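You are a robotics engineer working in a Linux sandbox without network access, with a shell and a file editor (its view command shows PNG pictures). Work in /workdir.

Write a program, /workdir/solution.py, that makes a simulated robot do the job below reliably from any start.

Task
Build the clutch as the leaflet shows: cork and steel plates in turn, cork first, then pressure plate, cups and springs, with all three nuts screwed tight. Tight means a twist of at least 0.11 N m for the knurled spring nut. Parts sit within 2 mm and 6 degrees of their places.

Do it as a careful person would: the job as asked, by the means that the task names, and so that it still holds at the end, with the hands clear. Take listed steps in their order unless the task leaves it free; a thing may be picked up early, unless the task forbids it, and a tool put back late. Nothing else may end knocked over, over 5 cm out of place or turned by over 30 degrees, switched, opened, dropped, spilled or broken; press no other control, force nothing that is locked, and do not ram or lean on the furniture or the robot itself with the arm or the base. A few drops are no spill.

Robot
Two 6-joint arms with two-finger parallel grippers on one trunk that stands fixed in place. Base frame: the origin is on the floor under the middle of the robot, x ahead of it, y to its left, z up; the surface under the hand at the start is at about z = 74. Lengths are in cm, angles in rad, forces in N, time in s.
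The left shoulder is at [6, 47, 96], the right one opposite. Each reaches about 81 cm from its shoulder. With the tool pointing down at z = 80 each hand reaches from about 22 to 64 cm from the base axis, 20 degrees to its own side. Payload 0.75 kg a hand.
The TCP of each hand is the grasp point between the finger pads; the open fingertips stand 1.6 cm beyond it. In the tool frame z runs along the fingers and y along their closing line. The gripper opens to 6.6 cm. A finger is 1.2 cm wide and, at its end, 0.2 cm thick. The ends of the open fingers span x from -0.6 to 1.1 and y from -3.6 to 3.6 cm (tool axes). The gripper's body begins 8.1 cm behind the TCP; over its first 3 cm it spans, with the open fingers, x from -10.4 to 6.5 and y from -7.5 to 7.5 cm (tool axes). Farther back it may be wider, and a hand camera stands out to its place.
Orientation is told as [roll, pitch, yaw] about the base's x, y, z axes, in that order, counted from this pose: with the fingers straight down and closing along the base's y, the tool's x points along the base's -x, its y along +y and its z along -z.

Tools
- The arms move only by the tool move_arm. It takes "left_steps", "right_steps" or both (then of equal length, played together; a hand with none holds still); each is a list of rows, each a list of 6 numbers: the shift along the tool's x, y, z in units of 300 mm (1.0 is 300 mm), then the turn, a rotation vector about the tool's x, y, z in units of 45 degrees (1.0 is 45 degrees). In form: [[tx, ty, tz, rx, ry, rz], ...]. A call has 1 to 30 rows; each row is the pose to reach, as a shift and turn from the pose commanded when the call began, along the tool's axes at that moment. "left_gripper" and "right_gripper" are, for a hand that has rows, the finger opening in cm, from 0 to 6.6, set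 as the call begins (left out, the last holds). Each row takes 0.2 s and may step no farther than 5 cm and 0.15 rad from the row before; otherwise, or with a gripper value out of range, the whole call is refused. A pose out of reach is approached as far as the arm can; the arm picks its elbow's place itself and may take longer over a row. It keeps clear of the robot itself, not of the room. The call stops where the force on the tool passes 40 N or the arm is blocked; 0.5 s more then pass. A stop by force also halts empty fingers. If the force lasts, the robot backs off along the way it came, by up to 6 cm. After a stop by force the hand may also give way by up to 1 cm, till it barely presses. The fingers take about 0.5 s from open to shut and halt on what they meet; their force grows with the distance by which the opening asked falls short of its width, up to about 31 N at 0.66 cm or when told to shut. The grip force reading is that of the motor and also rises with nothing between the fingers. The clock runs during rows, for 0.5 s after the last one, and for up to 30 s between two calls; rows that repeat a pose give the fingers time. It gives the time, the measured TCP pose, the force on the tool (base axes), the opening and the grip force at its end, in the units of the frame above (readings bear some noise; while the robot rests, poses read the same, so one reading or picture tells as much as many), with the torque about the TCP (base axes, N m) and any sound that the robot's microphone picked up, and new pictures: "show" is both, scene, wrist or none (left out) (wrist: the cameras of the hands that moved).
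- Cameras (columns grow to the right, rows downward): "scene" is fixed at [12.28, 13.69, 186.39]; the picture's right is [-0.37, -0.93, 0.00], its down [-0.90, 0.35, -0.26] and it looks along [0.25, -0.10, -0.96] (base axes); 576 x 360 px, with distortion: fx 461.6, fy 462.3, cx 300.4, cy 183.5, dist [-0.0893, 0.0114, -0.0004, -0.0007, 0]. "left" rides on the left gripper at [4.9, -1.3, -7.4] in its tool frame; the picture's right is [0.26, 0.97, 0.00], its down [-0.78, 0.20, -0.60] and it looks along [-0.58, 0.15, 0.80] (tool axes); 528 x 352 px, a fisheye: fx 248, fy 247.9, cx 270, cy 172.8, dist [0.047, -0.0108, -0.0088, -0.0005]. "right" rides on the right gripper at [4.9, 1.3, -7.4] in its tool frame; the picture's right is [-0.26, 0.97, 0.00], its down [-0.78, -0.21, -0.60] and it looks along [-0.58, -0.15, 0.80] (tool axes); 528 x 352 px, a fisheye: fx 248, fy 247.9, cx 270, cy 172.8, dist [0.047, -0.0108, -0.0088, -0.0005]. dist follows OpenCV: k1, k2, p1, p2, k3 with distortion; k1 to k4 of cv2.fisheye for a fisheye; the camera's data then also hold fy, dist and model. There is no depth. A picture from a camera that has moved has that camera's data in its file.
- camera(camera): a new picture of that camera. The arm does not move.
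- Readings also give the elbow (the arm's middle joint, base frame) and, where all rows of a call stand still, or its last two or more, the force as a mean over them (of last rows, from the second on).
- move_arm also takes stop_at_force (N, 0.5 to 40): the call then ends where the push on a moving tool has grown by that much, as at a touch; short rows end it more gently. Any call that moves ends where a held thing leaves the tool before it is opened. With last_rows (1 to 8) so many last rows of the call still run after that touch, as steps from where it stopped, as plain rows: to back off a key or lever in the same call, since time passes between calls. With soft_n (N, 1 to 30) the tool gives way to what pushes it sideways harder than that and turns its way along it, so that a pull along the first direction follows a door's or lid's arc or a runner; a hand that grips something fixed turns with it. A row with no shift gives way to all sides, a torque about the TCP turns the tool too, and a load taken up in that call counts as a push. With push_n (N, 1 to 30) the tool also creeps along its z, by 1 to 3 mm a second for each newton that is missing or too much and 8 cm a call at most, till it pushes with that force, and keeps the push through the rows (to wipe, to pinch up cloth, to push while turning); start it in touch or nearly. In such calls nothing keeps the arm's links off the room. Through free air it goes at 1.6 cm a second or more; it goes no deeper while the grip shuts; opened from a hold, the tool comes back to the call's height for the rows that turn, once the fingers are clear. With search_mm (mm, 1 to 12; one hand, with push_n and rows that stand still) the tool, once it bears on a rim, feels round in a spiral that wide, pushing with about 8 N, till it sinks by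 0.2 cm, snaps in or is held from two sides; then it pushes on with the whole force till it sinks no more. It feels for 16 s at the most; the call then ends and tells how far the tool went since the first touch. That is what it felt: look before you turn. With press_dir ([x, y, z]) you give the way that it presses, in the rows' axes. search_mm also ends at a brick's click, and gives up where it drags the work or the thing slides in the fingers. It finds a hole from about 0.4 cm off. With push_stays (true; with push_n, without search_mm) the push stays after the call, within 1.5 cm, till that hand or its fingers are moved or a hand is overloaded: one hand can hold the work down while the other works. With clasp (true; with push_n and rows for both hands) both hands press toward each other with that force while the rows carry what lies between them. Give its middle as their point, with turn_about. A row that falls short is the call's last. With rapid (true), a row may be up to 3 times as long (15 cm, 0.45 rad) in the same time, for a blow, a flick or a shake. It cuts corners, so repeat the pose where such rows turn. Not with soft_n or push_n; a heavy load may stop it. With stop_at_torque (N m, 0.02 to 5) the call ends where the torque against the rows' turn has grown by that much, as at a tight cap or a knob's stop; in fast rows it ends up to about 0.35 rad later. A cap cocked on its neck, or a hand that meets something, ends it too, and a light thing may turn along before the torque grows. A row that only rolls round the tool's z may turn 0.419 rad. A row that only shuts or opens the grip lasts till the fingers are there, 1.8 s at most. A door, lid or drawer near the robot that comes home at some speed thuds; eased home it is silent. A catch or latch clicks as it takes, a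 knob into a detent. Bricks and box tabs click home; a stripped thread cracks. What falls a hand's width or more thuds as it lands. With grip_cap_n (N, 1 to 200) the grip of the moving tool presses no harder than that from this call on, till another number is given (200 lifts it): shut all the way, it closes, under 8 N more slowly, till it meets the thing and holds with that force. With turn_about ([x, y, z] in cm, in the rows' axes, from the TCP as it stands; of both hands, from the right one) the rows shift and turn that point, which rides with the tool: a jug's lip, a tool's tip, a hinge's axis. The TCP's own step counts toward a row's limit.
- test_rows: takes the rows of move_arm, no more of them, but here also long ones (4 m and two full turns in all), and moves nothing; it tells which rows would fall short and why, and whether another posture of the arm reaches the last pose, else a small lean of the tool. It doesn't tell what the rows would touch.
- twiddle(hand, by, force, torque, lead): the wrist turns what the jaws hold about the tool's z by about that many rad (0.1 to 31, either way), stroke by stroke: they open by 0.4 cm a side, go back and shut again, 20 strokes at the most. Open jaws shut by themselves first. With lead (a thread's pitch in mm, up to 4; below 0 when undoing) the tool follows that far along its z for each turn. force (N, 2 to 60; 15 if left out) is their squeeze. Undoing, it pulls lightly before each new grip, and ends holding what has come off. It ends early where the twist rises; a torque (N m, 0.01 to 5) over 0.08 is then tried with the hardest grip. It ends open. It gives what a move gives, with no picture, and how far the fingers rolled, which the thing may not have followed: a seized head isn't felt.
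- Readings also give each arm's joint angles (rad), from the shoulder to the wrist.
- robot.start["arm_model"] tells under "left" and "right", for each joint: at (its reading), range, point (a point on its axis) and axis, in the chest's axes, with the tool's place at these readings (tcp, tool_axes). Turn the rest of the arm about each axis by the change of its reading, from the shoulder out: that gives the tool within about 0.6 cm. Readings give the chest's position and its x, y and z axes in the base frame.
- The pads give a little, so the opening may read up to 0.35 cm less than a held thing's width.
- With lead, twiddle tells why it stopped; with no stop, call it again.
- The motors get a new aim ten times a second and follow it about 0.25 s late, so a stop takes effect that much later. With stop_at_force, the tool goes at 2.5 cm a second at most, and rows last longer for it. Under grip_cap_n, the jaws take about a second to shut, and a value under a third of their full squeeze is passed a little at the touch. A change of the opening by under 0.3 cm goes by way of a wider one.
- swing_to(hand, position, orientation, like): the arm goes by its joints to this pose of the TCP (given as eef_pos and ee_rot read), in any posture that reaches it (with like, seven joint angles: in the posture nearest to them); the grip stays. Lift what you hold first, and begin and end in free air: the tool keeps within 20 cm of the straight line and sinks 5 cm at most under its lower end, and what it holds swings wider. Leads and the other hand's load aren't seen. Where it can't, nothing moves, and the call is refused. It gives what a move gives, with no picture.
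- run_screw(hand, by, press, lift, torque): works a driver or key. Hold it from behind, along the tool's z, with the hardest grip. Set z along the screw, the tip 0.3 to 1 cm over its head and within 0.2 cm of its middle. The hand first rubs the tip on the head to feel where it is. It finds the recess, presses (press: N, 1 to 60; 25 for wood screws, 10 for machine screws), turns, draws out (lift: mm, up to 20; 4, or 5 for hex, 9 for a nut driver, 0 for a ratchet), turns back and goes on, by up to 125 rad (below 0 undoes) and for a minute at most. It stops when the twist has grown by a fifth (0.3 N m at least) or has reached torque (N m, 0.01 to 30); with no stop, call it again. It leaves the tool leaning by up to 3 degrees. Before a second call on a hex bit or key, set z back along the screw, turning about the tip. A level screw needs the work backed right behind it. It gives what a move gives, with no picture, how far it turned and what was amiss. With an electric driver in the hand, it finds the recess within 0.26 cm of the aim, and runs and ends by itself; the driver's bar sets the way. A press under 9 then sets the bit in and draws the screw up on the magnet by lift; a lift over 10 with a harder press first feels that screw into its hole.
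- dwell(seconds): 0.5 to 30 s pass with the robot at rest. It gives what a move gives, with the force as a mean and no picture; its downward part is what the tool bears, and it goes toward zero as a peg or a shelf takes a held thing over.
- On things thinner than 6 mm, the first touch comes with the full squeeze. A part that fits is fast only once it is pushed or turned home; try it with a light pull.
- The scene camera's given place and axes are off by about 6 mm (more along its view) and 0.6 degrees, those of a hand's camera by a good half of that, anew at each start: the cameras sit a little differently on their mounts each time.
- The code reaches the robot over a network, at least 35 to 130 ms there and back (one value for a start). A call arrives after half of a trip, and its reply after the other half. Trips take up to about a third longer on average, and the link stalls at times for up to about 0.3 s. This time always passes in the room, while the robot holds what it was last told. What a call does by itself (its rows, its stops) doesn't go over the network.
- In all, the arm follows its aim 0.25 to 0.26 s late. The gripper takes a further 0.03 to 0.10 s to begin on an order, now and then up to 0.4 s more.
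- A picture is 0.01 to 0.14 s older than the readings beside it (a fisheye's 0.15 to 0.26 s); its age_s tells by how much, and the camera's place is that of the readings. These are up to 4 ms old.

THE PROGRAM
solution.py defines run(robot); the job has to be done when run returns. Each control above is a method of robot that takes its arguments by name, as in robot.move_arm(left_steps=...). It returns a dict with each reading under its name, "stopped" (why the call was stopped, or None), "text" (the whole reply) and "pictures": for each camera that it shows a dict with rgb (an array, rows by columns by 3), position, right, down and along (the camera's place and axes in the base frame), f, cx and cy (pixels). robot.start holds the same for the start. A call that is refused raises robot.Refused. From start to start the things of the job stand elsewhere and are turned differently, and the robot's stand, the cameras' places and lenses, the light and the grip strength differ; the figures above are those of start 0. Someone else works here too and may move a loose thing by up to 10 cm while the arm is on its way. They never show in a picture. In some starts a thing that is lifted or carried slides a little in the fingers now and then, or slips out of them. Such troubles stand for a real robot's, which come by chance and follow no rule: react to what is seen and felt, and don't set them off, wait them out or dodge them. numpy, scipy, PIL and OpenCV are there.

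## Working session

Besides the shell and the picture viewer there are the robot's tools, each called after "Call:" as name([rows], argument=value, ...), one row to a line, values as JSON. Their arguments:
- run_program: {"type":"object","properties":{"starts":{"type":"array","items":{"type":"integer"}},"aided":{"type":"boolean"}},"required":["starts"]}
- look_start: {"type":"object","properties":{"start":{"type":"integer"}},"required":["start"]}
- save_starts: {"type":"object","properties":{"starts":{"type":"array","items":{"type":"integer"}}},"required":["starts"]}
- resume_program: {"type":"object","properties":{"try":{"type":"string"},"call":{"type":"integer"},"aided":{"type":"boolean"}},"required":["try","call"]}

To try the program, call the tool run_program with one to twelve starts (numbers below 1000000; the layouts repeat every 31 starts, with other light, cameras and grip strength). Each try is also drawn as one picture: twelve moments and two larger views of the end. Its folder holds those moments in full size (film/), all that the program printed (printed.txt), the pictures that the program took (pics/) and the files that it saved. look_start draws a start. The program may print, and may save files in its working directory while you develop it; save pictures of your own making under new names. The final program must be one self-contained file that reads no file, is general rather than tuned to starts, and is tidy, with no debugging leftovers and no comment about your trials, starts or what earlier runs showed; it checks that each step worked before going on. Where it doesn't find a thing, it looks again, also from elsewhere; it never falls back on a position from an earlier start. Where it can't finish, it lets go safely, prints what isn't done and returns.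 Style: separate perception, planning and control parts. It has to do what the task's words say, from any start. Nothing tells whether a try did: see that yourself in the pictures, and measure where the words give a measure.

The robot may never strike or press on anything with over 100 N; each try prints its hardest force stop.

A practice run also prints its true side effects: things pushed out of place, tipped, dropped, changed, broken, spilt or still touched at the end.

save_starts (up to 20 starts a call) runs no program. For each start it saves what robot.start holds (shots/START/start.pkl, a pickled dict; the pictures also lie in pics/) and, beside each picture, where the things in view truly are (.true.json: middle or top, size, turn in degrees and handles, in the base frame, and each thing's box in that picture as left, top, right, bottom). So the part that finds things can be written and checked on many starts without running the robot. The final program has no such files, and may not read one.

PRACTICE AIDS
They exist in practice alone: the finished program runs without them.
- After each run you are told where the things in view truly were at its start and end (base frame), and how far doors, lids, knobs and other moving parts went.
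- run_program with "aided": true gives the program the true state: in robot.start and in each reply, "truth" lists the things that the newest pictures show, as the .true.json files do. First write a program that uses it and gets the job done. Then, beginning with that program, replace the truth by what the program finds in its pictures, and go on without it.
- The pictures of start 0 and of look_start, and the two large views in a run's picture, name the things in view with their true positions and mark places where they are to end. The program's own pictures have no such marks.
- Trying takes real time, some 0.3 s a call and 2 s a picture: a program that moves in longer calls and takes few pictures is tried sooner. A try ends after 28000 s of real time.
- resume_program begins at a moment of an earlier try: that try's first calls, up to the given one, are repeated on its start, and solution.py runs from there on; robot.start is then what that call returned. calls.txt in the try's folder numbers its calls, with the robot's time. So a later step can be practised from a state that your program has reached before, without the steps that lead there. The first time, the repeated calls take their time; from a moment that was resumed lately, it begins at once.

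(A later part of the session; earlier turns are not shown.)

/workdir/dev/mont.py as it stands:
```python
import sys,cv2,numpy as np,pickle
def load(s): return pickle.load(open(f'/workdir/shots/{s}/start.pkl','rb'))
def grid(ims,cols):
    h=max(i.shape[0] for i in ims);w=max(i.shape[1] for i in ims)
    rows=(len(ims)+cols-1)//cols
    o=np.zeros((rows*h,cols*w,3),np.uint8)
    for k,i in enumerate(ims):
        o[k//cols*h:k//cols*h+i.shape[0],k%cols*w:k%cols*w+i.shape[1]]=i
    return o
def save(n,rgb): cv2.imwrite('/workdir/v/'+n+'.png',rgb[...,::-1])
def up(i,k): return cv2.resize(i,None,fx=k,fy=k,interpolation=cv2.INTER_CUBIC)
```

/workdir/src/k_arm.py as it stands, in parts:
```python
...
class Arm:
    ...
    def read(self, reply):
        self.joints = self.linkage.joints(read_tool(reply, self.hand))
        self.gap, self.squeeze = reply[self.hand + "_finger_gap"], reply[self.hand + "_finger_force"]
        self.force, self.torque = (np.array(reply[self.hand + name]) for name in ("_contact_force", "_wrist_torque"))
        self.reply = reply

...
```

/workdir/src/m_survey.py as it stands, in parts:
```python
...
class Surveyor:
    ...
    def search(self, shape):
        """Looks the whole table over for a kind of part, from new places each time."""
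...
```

```bash
cd /workdir; cat src/i_plan.py
```

```text
# --------------------------------------------------------------------------
# Planning: which hand takes a part, how, and where to
# --------------------------------------------------------------------------

Hold = namedtuple("Hold", "tool pinch width lean")
Seat = namedtuple("Seat", "shape pose stud")
Move = namedtuple("Move", "cost hand hold grasp place")
Plan = namedtuple("Plan", "cost move last")
Drag = namedtuple("Drag", "hand tool shift")
NO_MOVE = Move(np.inf, None, None, None, None)
ROOM = 0.7
TIP = np.array([0.3, 0, Fingertips.end])
NUT_PINCH = np.array([0.24, 0, Fingertips.end - 0.45])


def hold_at(point, yaw, lean, depth, width, across=0.3):
    """A hold with a point of the part between the pads, so deep in from the fingertips."""
    rotation, pinch = pointing(yaw, lean, yaw), np.array([across, 0, Fingertips.end - depth])
    return Hold(pose(rotation, point - rotation @ pinch), pinch, width, lean)


def holds(shape):
    """The ways to hold a part, apart from those that its symmetry adds."""
    if isinstance(shape, PressurePlate):
        return [hold_at(0.95 * UP, yaw, lean, 0.45, 2 * shape.knob)
                for yaw in np.arange(0, 120, 15) * DEG for lean in np.array([0, 15, 30, 42]) * DEG]
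    if isinstance(shape, Plate):
        angle, outer = (0, shape.tab_end) if isinstance(shape, CorkPlate) else (np.pi / 6, shape.outer)
        point = (outer + shape.inner) / 2 * heading(angle) - shape.thick / 2 * UP
        return [hold_at(point, angle + side * np.pi / 2, lean, shape.thick / 2 + 0.2, outer - shape.inner)
                for side in (-1, 1) for lean in np.array([0, 8, 15, 22, 30, -15]) * DEG]
    return [hold_at((shape.top - shape.grip) * UP, 0, lean, 0.3 + 0.1 * (lean == 0), 2 * shape.rim,
                    0.24 if isinstance(shape, Nut) and not lean else 0.3)
            for lean in np.unique(np.outer((-1, 1), (0, 12, 22, 30, 36, 42, 48, 54, 58, 62, 66, 75, 90))) * DEG]


def odd_holds(shape):
    """The ways to hold a lying part only for laying it anew: by its ends, or from beyond its bottom."""
    hold = hold_at(np.zeros(3), 0, 0.0, 0.2, shape.length)
    by_ends = [hold._replace(tool=pose(rot_z(spin * DEG) @ rot_x(side * np.pi / 2)) @ hold.tool)
               for side in (-1, 1) for spin in (0, 4, 8, 12)]
    return by_ends + [hold_at((shape.top - shape.grip) * UP, 0, side * lean * DEG, 0.3, 2 * shape.rim)._replace(lean=np.pi / 2)
                      for side in (-1, 1) for lean in range(105, 151, 9)]


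def all_holds(shape):
    return holds(shape) + odd_holds(shape)


def turns(shape):
    """The turns that leave a part as it is."""
    count = shape.symmetry or 24
    spins = [pose(rot_z(2 * np.pi * k / count)) for k in range(count)]
    flipped = [pose(rot_x(np.pi)) @ spin for spin in spins]
    return spins + flipped if shape.reversible else spins


def seats(basket):
    """Where the parts belong in the basket's frame, in the order of the leaflet."""
    places, level = [], basket.floor
    for shape in [CorkPlate(), SteelPlate()] * 3 + [CorkPlate(), PressurePlate()]:
        level += shape.thick
        yaw = {CorkPlate: 0, SteelPlate: np.pi / 6, PressurePlate: basket.first_stud}[type(shape)]
        places.append(Seat(shape, flat_pose(0, 0, level, yaw), None))
    cup_bottom = level + Cup.flange - Cup.length
    for shape, bottom in ((Cup(), cup_bottom), (Spring(), cup_bottom + Cup.floor), (Nut(), basket.stud_top)):
        places += [Seat(shape, flat_pose(*stud, bottom - shape.bottom), k) for k, stud in enumerate(basket.studs())]
    return places


def crowding(gaps, wanted):
    """The cost of fingers that come nearer to things than wanted."""
    if gaps.min() < -0.35:
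        return np.inf
    return 3 * max(wanted - gaps.min(), 0) + 6 * max(-gaps.min(), 0) + np.maximum(wanted - gaps, 0).sum() / 10


class Planner:
    """Chooses hands, holds and resting places."""

    HOVER, REGRASP, MOST_DRAG, MOST_LEVER = 4.5, 2.0, 4.1, 34.0
    NUT_HEIGHT, MOST_SKEW, FIRST_TURN = 8.8, 17 * DEG, 0.8

    def __init__(self, scene, space):
        self.scene, self.space = scene, space
        self.attempt, self.shunned = None, []

    def shun_attempt(self):
        """Makes the tool pose of the last attempt dear, so that the next is made in another way."""
        self.shunned += [] if self.attempt is None else [self.attempt]
        self.attempt = None

    def reach_cost(self, hand, tool):
        if tool[2, 2] > -0.38:
            return np.inf
        failures = sum(apart(tool, other) < 1.5 and np.trace(tool[:3, :3].T @ other[:3, :3]) > 2.75
                       for other in self.shunned)
        return failures + max(self.space.strain(hand, tool), self.space.strain(hand, raised(tool, self.HOVER)))

    def body_cost(self, tool, ignore=()):
        """The cost of a gripper's body that comes near things."""
        gap = self.space.clearance(apply(tool, HAND_BODY), ignore)
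        return 5 * max(0.7 - gap, 0) if gap > 0.15 else np.inf

    def cheapest(self, hand, tools, room_cost):
        """The best of some tool poses: first by reach, then by the room for the hand."""
        best = (np.inf, None)
        for cost, k in sorted((self.reach_cost(hand, tool), k) for k, tool in enumerate(tools)):
            if cost >= best[0]:
                break
            best = min(best, (cost + room_cost(tools[k]), k), key=first)
        return best

    def on_table(self, hand, hold, part, place):
        """The cost of holding a part at a place on the table, and the part's best turn there."""
        fingers, give = finger_points(hold.width + ROOM), 0.2 * isinstance(part.shape, Plate)

        def room_cost(tool):
            cost = self.body_cost(tool, [part]) + 8 * tool[2, 1] ** 2
            if np.isfinite(cost):
                cost += crowding(self.space.finger_gaps(apply(raised(tool, give), fingers), part), 0.4)
            return cost

        places = [place @ turn for turn in turns(part.shape)]
        cost, k = self.cheapest(hand, [turned @ hold.tool for turned in places], room_cost)
        return cost, None if k is None else places[k]

    def release(self, seat, hold):
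        """The pose in the basket in which a part is let go: as low as the opened fingertips stay clear.

        A steel plate dips on its far side, which so goes round the hub before the fingers open.
        """
        basket, shape = self.scene.basket.shape, seat.shape
        tips = apply(hold.tool, Fingertips(hold.width + shape.let_go).ends())

        def lifted(place):
            return raised(place, max(max(basket.hub_top, basket.level) + 0.15 - apply(place, tips)[:, 2].min(), shape.drop))

        place = lifted(seat.pose)
        if isinstance(shape, SteelPlate):
            outward = unit(tips.mean(axis=0) * (1, 1, 0))
            dip = place[2, 3] + shape.bottom - max(basket.hub_top - 0.48, basket.level)
            place = lifted(seat.pose @ pose(turn(dip / (2 * shape.inner) * np.cross(outward, UP)), -0.08 * outward))
        return place

    def in_basket(self, hand, hold, seat):
        """The cost of bringing a part to its seat, and the seat in the part's best turn there."""
        basket, fingers = self.scene.basket, finger_points(hold.width + seat.shape.let_go)

        def room_cost(tool):
            gaps = basket.shape.close_distance(apply(inverse(basket.pose) @ tool, fingers), seat.stud)
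            cost = self.body_cost(tool) + crowding(gaps, 0.25)
            if isinstance(seat.shape, Nut):
                cost += self.space.strain(hand, raised(swivelled(tool, hold.pinch, self.FIRST_TURN), 1))
            return cost

        over = inverse(seat.pose) @ self.release(seat, hold)
        places = [seat.pose @ turn for turn in turns(seat.shape) if turn[2, 2] > 0]
        cost, k = self.cheapest(hand, [basket.pose @ place @ over @ hold.tool for place in places], room_cost)
        cost += abs(hold.lean) * (2 if isinstance(seat.shape, Plate) else 1)
        return cost, None if k is None else seat._replace(pose=places[k])

    def hold_cost(self, hand, hold):
        """Rings are best seen on the side away from the camera; a level hand is the most exact."""
        return 0.3 * (inverse(hold.tool)[1, 3] * SIDES[hand] < -1) + 0.3 * abs(hold.lean)

    def grasps(self, part, place, ways=holds):
        """For each hand and hold, the cheapest way to hold a part that lies at a place."""
        options = {}
        for hand, (k, hold) in itertools.product(SIDES, enumerate(ways(part.shape))):
            cost, turned = self.on_table(hand, hold, part, place)
            if np.isfinite(cost):
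                options[hand, k] = Move(cost + self.hold_cost(hand, hold), hand, hold, turned, None)
        return options

    def direct(self, grasps, seat_costs):
        return min((move._replace(cost=move.cost + seat_costs[key]) for key, move in grasps.items()),
                   key=first, default=NO_MOVE)

    def seat_costs(self, seat):
        return {(hand, k): self.in_basket(hand, hold, seat)[0]
                for hand in SIDES for k, hold in enumerate(holds(seat.shape))}

    def carry(self, grasps, part, place):
        """The cheapest way to set a part down at a place."""
        best = NO_MOVE
        for move in sorted(grasps.values(), key=first):
            if move.cost < best.cost:
                cost, turned = self.on_table(move.hand, move.hold, part, place)
                best = min(best, move._replace(cost=move.cost + cost, place=turned), key=first)
        return best

    def is_free(self, part, place, footprint):
        return self.space.clearance(apply(place, footprint), [part]) > 0.25

    def level_feet(self, spacing, footing, overhang=0):
        """Points on the table and the trays round which a circle lies level, but for some twelfths of it in a row."""
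        spots = itertools.product(np.arange(Scene.WORKPLACE[0][0] + 4.5, 13, spacing), np.arange(-42, 43, spacing), [0])
        points = apply(self.scene.middle(), list(spots))
        levels = self.scene.support(points[:, None] + arc(footing, 0, 12)[0])
        points[:, 2] = levels.max(axis=1)
        low = levels < points[:, 2:]
        return points[~np.all([np.roll(low, k, axis=1) for k in range(overhang + 1)], axis=0).any(axis=1)]

    def stations(self, part):
        """Free places at which a part can rest upright, each with a cost; a plate is best raised off its ground."""
        shape = part.shape
        if isinstance(shape, Sleeve):
            places = [(0, flat_pose(*foot - shape.bottom * UP)) for foot in self.level_feet(3, 1.5)]
            radii = (0.1, 0.8, 1.6, 2.4)
        else:
            places = [(0, tray.pose @ flat_pose(*spot, Tray.rail_top + shape.thick))
                      for tray in self.scene.trays.values() for spot in tray.shape.rests()]
            places += [(1, tray.pose @ flat_pose(*spot, shape.thick))
                       for tray in self.scene.trays.values() for spot in tray.shape.sidings()]
            places += [(1, flat_pose(*foot + shape.thick * UP)) for foot in self.level_feet(1.5, 4.3, 4)]
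            radii = np.arange(shape.size, shape.inner - 1, -0.5)
        footprint = np.concatenate([arc(radius, shape.bottom + 0.3, 6 + int(14 * radius))[0] for radius in radii])
        taken = [other.pose for other in self.scene.parts if other is not part and isinstance(other.shape, Plate)]
        if self.scene.missing(SteelPlate) > 1 and isinstance(shape, PressurePlate):
            taken += self.scene.bare_slots(SteelPlate())
        return [(cost, place) for cost, place in places if self.is_free(part, place, footprint)
                and all(apart(place, other) > Plate.size + shape.size for other in taken)]

    def spread(self, stations, rank, count):
        """The best ranked stations that lie some way from each other."""
        chosen = []
        for cost, place in sorted(stations, key=lambda station: station[0] + rank(station[1][:3, 3])):
            if len(chosen) < count and all(apart(place, other) > 4 or abs(place[2, 3] - other[2, 3]) > 0.5 for _, other in chosen):
                chosen.append((cost, place))
        return chosen

    def handy(self, stations, hands, count):
        """The stations that lie best for all of some hands."""
        shoulders = [self.space.calibration.linkage[hand].shoulder for hand in hands]
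        return self.spread(stations, lambda point: 0.15 * max(
            abs(np.hypot(*(point - shoulder)[:2]) - 45) for shoulder in shoulders), count)

    def by_station(self, part, grasps, seat_costs, stations, best):
        """The best plan that sets a part down at one of some stations, if it betters the best so far."""
        yaws = np.arange(0, 1, 0.25) * 2 * np.pi / part.shape.symmetry if part.shape.symmetry else [0]
        for (extra, station), yaw in itertools.product(stations, yaws):
            place = station @ pose(rot_z(yaw))
            move = self.carry(grasps, part, place)
            if move.cost + extra + self.REGRASP < best.cost:
                cost = move.cost + extra + self.REGRASP + self.direct(self.grasps(part, place), seat_costs).cost
                best = min(best, Plan(cost, move, False), key=first)
        return best

    def to_seat(self, part, seat):
        """The best plan for bringing a part to its seat: its cost, its first move, and whether that is the last."""
        grasps, seat_costs = self.grasps(part, part.pose), self.seat_costs(seat)
        move = self.direct(grasps, seat_costs)
        best = Plan(move.cost, move, True)
        if best.cost < min(seat_costs.values()) + self.REGRASP + 0.5:
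            return best
        fitting = {hand for (hand, _), cost in seat_costs.items() if np.isfinite(cost)}
        stations = self.stations(part)
        for hands in {frozenset([hand, other]) for hand in fitting for other, _ in grasps}:
            best = self.by_station(part, grasps, seat_costs, self.handy(stations, hands, 5), best)
        if best.cost > 9 and isinstance(part.shape, Sleeve):
            best = min(best, self.lay_down(part, grasps), key=first)
        if best.cost > 12 and is_lying(part.pose):
            best = min(best, self.lay_down(part, self.grasps(part, part.pose, odd_holds)), key=first)
        if best.cost > 30 and is_lying(part.pose):
            askew = [pose(rot_z(skew * DEG) @ part.pose[:3, :3], part.pose[:3, 3]) for skew in (-20, 20)]
            best = min([best] + [self.lay_down(part, self.grasps(part, place, all_holds)) for place in askew], key=first)
        return best

    def lay_down(self, part, grasps):
        """A plan that first lays a small part where it is easy to stand up: with its top toward the shoulder."""
        best = NO_MOVE
        for hand in {hand for hand, _ in grasps}:
            for _, place in self.handy(self.stations(part), [hand], 4):
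                foot = place[:3, 3] + part.shape.bottom * UP
                lying = flat_pose(*foot, self.space.bearing(hand, foot) + np.pi) @ part.shape.rests()[2]
                if apart(lying, part.pose) > 2 or lying[:3, 2] @ part.pose[:3, 2] < 0.8:
                    best = min(best, self.carry(grasps, part, lying), key=first)
        return Plan(best.cost + 3 * self.REGRASP, best, False)

    def aside(self, part):
        """The cheapest move of a part to a free place, away from where one hand leaves things for the other."""
        grasps, shoulders = self.grasps(part, part.pose), [pose(None, arm.shoulder) for arm in self.space.calibration.linkage.values()]
        stations = [(0.3 * max(86 - max(apart(place, shoulder) for shoulder in shoulders), 0), place)
                    for _, place in self.stations(part) if apart(place, part.pose) > part.shape.size + 4.8]
        moves = [(extra, self.carry(grasps, part, place)) for hand in {hand for hand, _ in grasps}
                 for extra, place in self.handy(stations, [hand], 5)]
        return min((move._replace(cost=move.cost + extra) for extra, move in moves), key=first, default=NO_MOVE)

    def in_the_way(self, part, seat):
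        """Another part that can be moved aside, and without which a part gets to its seat; None if there is none."""
        parts, middle = self.scene.parts, self.scene.middle() @ flat_pose(-8, -12, 0)
        others = [other for other in parts if other is not part and not self.scene.lying_on(other)]
        for other in sorted(others, key=lambda other: min(apart(other.pose, part.pose), apart(other.pose, middle)))[:4]:
            parts.remove(other)
            cost = self.to_seat(part, seat).cost
            parts.append(other)
            if np.isfinite(cost) and np.isfinite(self.aside(other).cost):
                return other
        return None

    def making_room(self, part):
        """The short drag of the basket after which a part is easiest to take, or None if none helps."""
        basket, options = self.scene.basket, []
        place, home = basket.pose, shifted(basket.pose, -self.scene.basket_dragged)
        rim = rectangle((-Basket.base_x, -Basket.base_y), (Basket.base_x, Basket.base_y), 1.0, 20)[0]
        needed = min(0.5, self.space.clearance(apply(place, rim), [basket]) - 0.1)
        for distance, k in itertools.product((0.65 * self.MOST_DRAG, self.MOST_DRAG), range(24)):
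            goal = shifted(home, distance * heading(k * np.pi / 12))
            shift = goal[:3, 3] - place[:3, 3]
            levers = {hand: abs(np.cross(place[:3, 3] - arm.shoulder, unit(shift))[2])
                      for hand, arm in self.space.calibration.linkage.items()}
            if apart(goal, place) > 1 and min(levers.values()) < self.MOST_LEVER and all(
                    self.space.clearance(apply(blend(place, goal, share), rim), [basket]) > needed for share in (0.5, 1)):
                basket.pose = blend(place, goal, 0.9)
                costs = [move.cost for move in self.grasps(part, part.pose).values()]
                basket.pose = place
                options += [(min(costs) - 0.05 * len(costs) + 0.02 * lever, hand, shift)
                            for hand, lever in levers.items() if costs and lever < self.MOST_LEVER]
        for _, hand, shift in sorted(options, key=first):
            tool = self.stud_grip(hand, shift)
            if tool is not None:
                return Drag(hand, tool, shift)
        return None

    def stud_grip(self, hand, shift):
        """The pose in which to drag the basket by the free stud that lies best in line with a shift."""
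        basket, fingers, best = self.scene.basket, finger_points(1.6), (np.inf, None)
        turned = [pointing(yaw, lean, yaw) for yaw in np.arange(0, 360, 15) * DEG
                  for lean in np.array([0, 12, 24, 36, -12, -24, -36]) * DEG]
        for stud, centre in enumerate(basket.shape.studs()):
            top = max([6.4] + [part.pose[2, 3] + part.shape.top for part in basket.shape.mounted
                               if np.hypot(*(part.pose[:2, 3] - centre)) < 1])
            point = apply(basket.pose, (*centre, top + 0.3))

            def room_cost(tool):
                gaps = basket.shape.close_distance(apply(inverse(basket.pose) @ tool, fingers), stud)
                return crowding(gaps, 0.3) + 2 * (1 + tool[2, 2]) + self.reach_cost(hand, shifted(tool, shift))

            tools = [pose(rotation, point - rotation @ TIP) for rotation in turned]
            cost, k = self.cheapest(hand, tools, room_cost)
            if k is not None and top < Basket.stud_top:
                offside = abs(np.cross(point - basket.pose[:3, 3], unit(shift))[2])
                best = min(best, (cost + offside + point[2], tools[k]), key=first)
        return best[1]

    def resting_place(self, hand, hold, part):
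        """The pose in which to set down a part that a hand holds, or None if there is no place."""
        best = (np.inf, None)
        for extra, place in self.handy(self.stations(part), [hand], 8):
            cost, turned = self.on_table(hand, hold, part, place)
            best = min(best, (cost + extra, turned), key=first)
        return best[1]

    def touch(self, point):
        """The hand and the pose with which to set shut fingertips on a point in the basket's frame."""
        basket, fingers, options = self.scene.basket, finger_points(0), []

        def room_cost(tool):
            return (crowding(basket.shape.close_distance(apply(inverse(basket.pose) @ tool, fingers)), 0.2)
                    + 2 * (1 + tool[2, 2]))

        for hand in SIDES:
            tip = apply(basket.pose, point)
            turned = [pointing(yaw, lean, self.space.bearing(hand, tip))
                      for yaw in np.arange(0, 360, 15) * DEG for lean in np.array([0, 12, 24, 36]) * DEG]
            tools = [pose(rotation, tip - rotation @ TIP) for rotation in turned]
            cost, k = self.cheapest(hand, tools, room_cost)
            options += [] if k is None else [(cost, hand, tools[k])]
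        if not options:
            raise Impasse("a part that hangs in the basket is out of reach")
        return min(options, key=first)[1:]

    def nut_grip(self, hand, seat, sweep=0.0):
        """The most upright pose round a nut on its stud that can swivel by `sweep` either way; it is so swivelled."""
        point = apply(self.scene.basket.pose, (*seat.pose[:2, 3], self.NUT_HEIGHT))
        bearing = self.space.bearing(hand, point)
        for lean in np.arange(0, 46, 1.5) * DEG:
            rotation = pointing(bearing, lean, bearing)
            tool = pose(rotation, point - rotation @ NUT_PINCH)
            if all(self.space.calibration.joints(hand, raised(swivelled(tool, NUT_PINCH, angle), rise))[2] > 0.36
                   for angle in (-sweep, sweep) for rise in (0, 1)):
                break
        return swivelled(tool, NUT_PINCH, sweep)

    def nut_hand(self, seat):
        return min(SIDES, key=lambda hand: self.nut_grip(hand, seat)[2, 2]
                   + 1e-4 * np.linalg.norm(self.scene.basket.pose[:3, 3] - self.space.calibration.linkage[hand].shoulder))

    def nut_stroke(self, hand, seat):
        """How far the wrist can roll either way with a nut: the pads must stay about upright, and the hand clear."""
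        middle = self.nut_grip(hand, seat)
        for angle in np.arange(0.5, 2.61, 0.1):
            tools = [rolled(middle, NUT_PINCH, side * (angle + 0.1)) for side in (-1, 1)]
            if any(abs(tool[2, 1]) > np.sin(self.MOST_SKEW) or self.space.clearance(apply(tool, HAND_BODY)) < 0.7
                   for tool in tools):
                break
        return angle
```

```bash
cd /workdir; cat > dev/v1.py <<'E'
import glob,re,sys
import numpy as np
rows=[]
for d in sorted(glob.glob('/workdir/runs/02[5-9]_*')+glob.glob('/workdir/runs/030_*')):
    try: L=open(d+'/notes.txt').read().splitlines()
    except: continue
    for i,l in enumerate(L):
        m=re.search(r'LAID (\w+) plate hang (\S+)',l)
        if not m: continue
        c=float(L[i-1].split()[-1]);s,n=L[i-2].split()[-2:]
        T=re.findall(r"\('TRUE', \[(.*?)\], (\S+), (\d+)\)",l)
        if len(T)<2: continue
        p=np.array(eval(T[0][0]));b=np.array(eval(T[1][0]))
        rows.append((m[1],float(m[2]),c,float(s),int(n),np.hypot(*(p-b)[:2]),d.split('/')[-1],l.split()[0],int(T[0][2])))
for k in('cork','steel','pressure'):
    R=[r for r in rows if r[0]==k]
    good=[r for r in R if r[5]<1.5];bad=[r for r in R if r[5]>=1.5]
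    print(k,len(good),'colour',np.percentile([r[2] for r in good],[0,1,5,25,50]),'merit',np.percentile([r[3]*r[4]/(r[4]+25) for r in good],[0,1,5,25,50]).round(2))
    for r in sorted(good,key=lambda r:r[2])[:8]: print('   low',r)
    for r in bad: print('   BAD',r)
E
python3 dev/v1.py | cut -c1-150
```

```text
cork 92 colour [0.23   0.2391 0.2955 0.6875 0.865 ] merit [0.28 0.35 0.44 0.54 0.57]
   low ('cork', -0.01, 0.23, 0.57, 188, np.float64(0.0), '025_start106', '[56]', 0)
   low ('cork', 0.04, 0.24, 0.57, 197, np.float64(0.0), '025_start107', '[56]', 0)
   low ('cork', -0.04, 0.28, 0.68, 189, np.float64(0.0), '025_start101', '[51]', 0)
   low ('cork', -0.09, 0.28, 0.42, 215, np.float64(0.09999999999999964), '025_start103', '[81]', 0)
   low ('cork', -0.02, 0.29, 0.62, 194, np.float64(0.10000000000000142), '025_start109', '[63]', 0)
   low ('cork', -0.06, 0.3, 0.57, 104, np.float64(0.1414213562373105), '025_start110', '[75]', 0)
   low ('cork', -0.04, 0.31, 0.66, 197, np.float64(0.0), '025_start105', '[55]', 0)
   low ('cork', -0.0, 0.33, 0.64, 194, np.float64(0.0), '025_start100', '[65]', 0)
steel 102 colour [-0.05   -0.0499 -0.03   -0.02    0.025 ] merit [0.34 0.35 0.41 0.49 0.55]
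   low ('steel', -0.1, -0.05, 0.61, 178, np.float64(0.0), '025_start107', '[130]', 0)
   low ('steel', -0.13, -0.05, 0.62, 184, np.float64(0.0), '025_start107', '[161]', 0)
   low ('steel', 1.68, -0.04, 0.73, 243, np.float64(0.10000000000000142), '025_start107', '[82]', 11)
   low ('steel', 1.73, -0.03, 0.7, 142, np.float64(0.0), '025_start100', '[131]', 11)
   low ('steel', 1.7, -0.03, 0.75, 231, np.float64(0.0), '025_start100', '[132]', 11)
   low ('steel', -0.05, -0.03, 0.63, 154, np.float64(0.10000000000000142), '025_start100', '[175]', 0)
   low ('steel', 1.68, -0.03, 0.74, 263, np.float64(0.19999999999999973), '025_start101', '[84]', 4)
   low ('steel', 1.77, -0.03, 0.84, 256, np.float64(0.223606797749975), '025_start101', '[118]', 4)
   BAD ('steel', 2.4, 0.1, 0.37, 268, np.float64(27.338068695502248), '025_start110', '[323]', 0)
   BAD ('steel', 2.5, 0.09, 0.37, 269, np.float64(27.338068695502248), '025_start110', '[446]', 0)
   BAD ('steel', 2.51, 0.1, 0.38, 271, np.float64(27.338068695502248), '025_start110', '[570]', 0)
   BAD ('steel', 1.98, 0.19, 0.33, 282, np.float64(27.338068695502248), '025_start110', '[684]', 0)
   BAD ('steel', 2.57, 0.09, 0.37, 273, np.float64(27.338068695502248), '025_start110', '[696]', 0)
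   BAD ('steel', 0.0, 0.57, 0.4, 175, np.float64(7.023531875061152), '030_start101', '[106]', 43)
   BAD ('steel', 2.75, 0.69, 0.39, 282, np.float64(7.51332150250474), '030_start102', '[154]', 56)
   BAD ('steel', -0.06, 0.58, 0.33, 175, np.float64(6.940461079784254), '030_start103', '[124]', 49)
   BAD ('steel', 2.82, 0.8, 0.39, 282, np.float64(6.403124237432848), '030_start106', '[158]', 54)
   BAD ('steel', 2.64, 0.7, 0.39, 282, np.float64(12.831991271817481), '030_start106', '[183]', 179)
   BAD ('steel', 2.71, 0.77, 0.32, 273, np.float64(6.3126856408346494), '030_start108', '[143]', 46)
   BAD ('steel', 0.06, 0.52, 0.4, 171, np.float64(11.123398761170076), '030_start110', '[103]', 1)
   BAD ('steel', -0.14, 0.54, 0.42, 174, np.float64(10.241581909060729), '030_start110', '[120]', 2)
   BAD ('steel', -0.17, 0.53, 0.4, 181, np.float64(10.604244433244643), '030_start110', '[130]', 91)
   BAD ('steel', 2.7, 0.73, 0.39, 282, np.float64(7.151223671512449), '030_start111', '[151]', 55)
pressure 10 colour [0.9    0.9018 0.909  0.935  0.98  ] merit [0.41 0.41 0.42 0.43 0.49]
   low ('pressure', 0.27, 0.9, 0.51, 127, np.float64(0.10000000000000009), '029_start215', '[290]', 0)
   low ('pressure', 0.02, 0.92, 0.6, 115, np.float64(0.0), '029_start62', '[226]', 0)
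   low ('pressure', 0.32, 0.93, 0.5, 136, np.float64(0.10000000000000009), '029_start201', '[210]', 0)
   low ('pressure', 0.22, 0.95, 0.49, 136, np.float64(0.0), '029_start65', '[222]', 0)
   low ('pressure', 0.24, 0.97, 0.53, 139, np.float64(0.0), '029_start69', '[270]', 0)
   low ('pressure', 0.31, 0.99, 0.57, 130, np.float64(0.0), '029_start107', '[254]', 0)
   low ('pressure', 0.06, 0.99, 0.69, 128, np.float64(0.14142135623731042), '029_start205', '[204]', 0)
   low ('pressure', 0.07, 0.99, 0.66, 140, np.float64(0.0), '029_start240', '[267]', 0)
```

```bash
cd /workdir; sed -i 's/02\[5-9\]_/02[7-9]_/' dev/v1.py; python3 dev/v1.py | grep -v BAD | cut -c1-150; cat dev/lib.py | head -80; cat dev/u2.py
```

```text
cork 78 colour [0.5    0.5539 0.62   0.77   0.915 ] merit [0.28 0.34 0.45 0.54 0.58]
   low ('cork', -0.03, 0.5, 0.6, 195, np.float64(0.10000000000000009), '029_start215', '[73]', 0)
   low ('cork', -0.04, 0.57, 0.67, 197, np.float64(0.09999999999999964), '029_start201', '[56]', 0)
   low ('cork', -0.01, 0.57, 0.68, 242, np.float64(0.10000000000000009), '029_start215', '[155]', 0)
   low ('cork', 0.03, 0.62, 0.56, 186, np.float64(0.10000000000000142), '029_start107', '[57]', 0)
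   low ('cork', 2.04, 0.62, 0.31, 224, np.float64(0.22360679774998216), '029_start111', '[344]', 24)
   low ('cork', 0.0, 0.63, 0.62, 194, np.float64(0.09999999999999432), '029_start69', '[57]', 0)
   low ('cork', -0.02, 0.67, 0.69, 206, np.float64(0.0), '029_start201', '[109]', 0)
   low ('cork', 0.01, 0.67, 0.6, 192, np.float64(0.0), '030_start102', '[86]', 0)
steel 42 colour [1. 1. 1. 1. 1.] merit [0.36 0.38 0.43 0.48 0.53]
   low ('steel', -0.04, 1.0, 0.6, 167, np.float64(0.14142135623730648), '029_start104', '[105]', 0)
   low ('steel', 0.17, 1.0, 0.57, 168, np.float64(0.09999999999999432), '029_start104', '[157]', 0)
   low ('steel', -0.0, 1.0, 0.63, 188, np.float64(0.0), '029_start104', '[207]', 0)
   low ('steel', -0.1, 1.0, 0.56, 162, np.float64(0.0), '029_start107', '[95]', 0)
   low ('steel', -0.06, 1.0, 0.63, 185, np.float64(0.0), '029_start107', '[147]', 0)
   low ('steel', 0.01, 1.0, 0.66, 249, np.float64(0.0), '029_start107', '[198]', 0)
   low ('steel', 0.18, 1.0, 0.52, 163, np.float64(0.0), '029_start111', '[102]', 0)
   low ('steel', 0.31, 1.0, 0.47, 175, np.float64(0.0), '029_start201', '[91]', 0)
pressure 10 colour [0.9    0.9018 0.909  0.935  0.98  ] merit [0.41 0.41 0.42 0.43 0.49]
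   low ('pressure', 0.27, 0.9, 0.51, 127, np.float64(0.10000000000000009), '029_start215', '[290]', 0)
   low ('pressure', 0.02, 0.92, 0.6, 115, np.float64(0.0), '029_start62', '[226]', 0)
   low ('pressure', 0.32, 0.93, 0.5, 136, np.float64(0.10000000000000009), '029_start201', '[210]', 0)
   low ('pressure', 0.22, 0.95, 0.49, 136, np.float64(0.0), '029_start65', '[222]', 0)
   low ('pressure', 0.24, 0.97, 0.53, 139, np.float64(0.0), '029_start69', '[270]', 0)
   low ('pressure', 0.31, 0.99, 0.57, 130, np.float64(0.0), '029_start107', '[254]', 0)
   low ('pressure', 0.06, 0.99, 0.69, 128, np.float64(0.14142135623731042), '029_start205', '[204]', 0)
   low ('pressure', 0.07, 0.99, 0.66, 140, np.float64(0.0), '029_start240', '[267]', 0)
import os,glob,pickle,json,sys
os.environ['OPENBLAS_NUM_THREADS']='1'
for f in sorted(glob.glob('/workdir/src/*.py')): exec(compile(open(f).read(),f,'exec'))
from mont import load,grid,save,up
np.set_printoptions(suppress=True,linewidth=200,precision=2)
def read_cam(d):
    u,_,v=np.linalg.svd(np.c_[d['right'],d['down'],d['along']]);return pose(u@v,d['position'])
def overlay(pic,items,k=3,crop=None,mask=False,gamma=1):
    im=(255*(np.clip(pic.colour,0,255)/255)**gamma).astype(np.uint8)
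    if mask: im[pic.free==0]=im[pic.free==0]//2+np.array([0,0,100],np.uint8)
    im=up(im,k).copy();U=[]
    for it,col in zip(items,[(0,255,0),(255,0,255),(0,255,255),(255,255,0)]*9):
        P,D,s=it[0].edges(pic.eye_in(it[1]));u=pic.project(apply(it[1],P[s]));u=u[pic.shows(u)];U.append(u)
        for a in u: cv2.circle(im,tuple(int(v) for v in ((a+.5)*k-.5)*4),3,col,-1,cv2.LINE_AA,2)
    if crop:
        u=np.concatenate(U);c=((u.min(0)+u.max(0))/2 if len(u) else np.array([264,100]))
        x0=int(np.clip(c[0]-crop[0]/2,0,528-crop[0]));y0=int(np.clip(c[1]-crop[1]/2,0,352-crop[1]))
        im=im[y0*k:(y0+crop[1])*k,x0*k:(x0+crop[0])*k]
    return np.ascontiguousarray(im)
def label(im,t):
    cv2.putText(im,t,(3,14),0,.5,(0,0,0),3);cv2.putText(im,t,(3,14),0,.5,(255,255,0),1);return im
def shape_bundle(views,names,prior,spreads=(2,1.5,1,1,.8,.7,.7),sig=.3):
    """views: [pic, shape, guess, pose]; tunes class attributes"""
    cls=type(views[0][1]);x0=np.array([getattr(cls,n) for n in names],float)
    for sp in spreads:
        H=np.eye(len(names))/sig**2;x=np.array([getattr(cls,n) for n in names],float);b=H@(x0-x)
        for v in views:
            pic,sh,g,T=v;f=fit_shape(pic,sh,g,prior,(sp,),T);v[3]=T=f.pose
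            eye=pic.eye_in(T);P,D,s=sh.edges(eye);s=s&pic.shows(pic.project(apply(T,P)))
            if s.sum()<8: continue
            m,w,J,_=edge_offsets(pic,T,P[s],D[s],sp);S=[];w=w*.15
            for n in names:
                a=getattr(cls,n);setattr(cls,n,a+1e-4);S.append(np.sum(J[:,:3]*(sh.edges(eye)[0]-P)[s],1)/1e-4);setattr(cls,n,a)
            S=np.array(S).T;A=np.linalg.inv(J.T*w@J+prior);C=S.T*w@J
            H+=S.T*w@S-C@A@C.T;b+=S.T*w@m-C@A@(J.T*w@m+prior@step_between(T,g))
        for n,v in zip(names,x+np.linalg.solve(H,b)): setattr(cls,n,float(v))
    print(', '.join('%s %.3f(%.3f)'%(n,getattr(cls,n),e) for n,e in zip(names,np.sqrt(np.diag(np.linalg.inv(H))))))
def start_pic(S,h):
    d=S['pictures'][h];pic=Picture(d,read_cam(d));f=None
    for hull in Fingertips(S[h+'_finger_gap']).hulls(): pic.hide(apply(f.pose,hull))
    return pic
def read_log(path):
    L=[]
    with open(glob.glob('/workdir/runs/%s/log.pkl'%path)[0],'rb') as f:
        while True:
            try: L.append(pickle.load(f))
            except EOFError: return L
def shots_of(L,cal):
    return [Shot(h,cal.linkage[h].joints(read_tool(r,h)),r[h+'_finger_gap'],r['pictures'][h]) for n,kw,r in L if isinstance(r,dict) for h in SIDES if h in r.get('pictures',{})]
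def standing(p): return flat_pose(p[0,3],p[1,3],TABLE,yaw_of(p))
def calibrate(L,most=40):
    S=L[0][2];cal=Calibration(S);SH=shots_of(L,cal);tr={};B=None
    for sh in SH[:2]:
        side=SIDES[sh.hand];cal.learn_mount(sh);pic=cal.picture(sh);f=find_tray(pic,Tray(side),np.array([48,10+32*side,74.]),22)
        tr[sh.hand]=Thing(Tray(side),standing(f.pose));cal.note(sh,pic,tr[sh.hand],f)
    cal.solve(4)
    for k,sh in enumerate(SH[2:most]):
        pic=cal.picture(sh)
        for t in tr.values():
            if pic.shows(pic.project(apply(t.pose,t.shape.edges(None)[0]))).mean()<.35: continue
            f=nearby_fit(pic,t.shape,t.pose,doubt(1,1,2,2))
            if merit(f)<.6: f=max(f,find_tray(pic,t.shape,t.pose[:3,3],5),key=merit)
            if merit(f)>.55: cal.note(sh,pic,t,f)
        cal.solve(2)
    return cal,SH,tr
def all_truth(L):
    things=[]
    for n,kw,r in L:
        for t in (r.get('truth',[]) if isinstance(r,dict) else []):
            things=[o for o in things if np.linalg.norm(np.array(o['centre'])-t['centre'])>.6 or o['name']!=t['name']]+[t]
    return things
KIND={'cork plate':CorkPlate,'steel plate':SteelPlate,'pressure plate':PressurePlate,'spring cup':Cup,'clutch spring':Spring,'knurled spring nut':Nut}
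class _U(pickle.Unpickler):
    def persistent_load(s,i): return None
    def find_class(s,m,n):
        if m=='<run_path>': return globals().get(n) or type(n,(),{})
        return super().find_class(m,n)
def state(run,n): return _U(open(glob.glob('/workdir/runs/%s*/state_%d.pkl'%(run,n))[0],'rb')).load()[1]
def survey_data(run):
    p=sorted(glob.glob('/workdir/runs/%s/state_*.pkl'%run),key=lambda p:int(p.split('_')[-1][:-4]))[0]
from lib import *
# crops: run k,k,k  x0 y0 w h zoom
ims=[];x0,y0,w,h,z=map(int,sys.argv[1:6])
for a in sys.argv[6:]:
    run,ks=a.split(':');L=read_log(run)
    ks=range(*map(int,ks.split('-'))) if '-' in ks else map(int,ks.split(','))
    for k in ks:
        for c,d in L[k][2].get('pictures',{}).items():
            if c!='scene': ims.append(label(up(np.ascontiguousarray(d['rgb'][y0:y0+h,x0:x0+w]),z),str(k)))
save('a',grid(ims,max(1,1600//(w*z))))
```

```bash
cd /workdir/dev; python3 u2.py 0 0 528 352 1 030_start110:104,105,116,122,128,130
```

```text
(no output)
```

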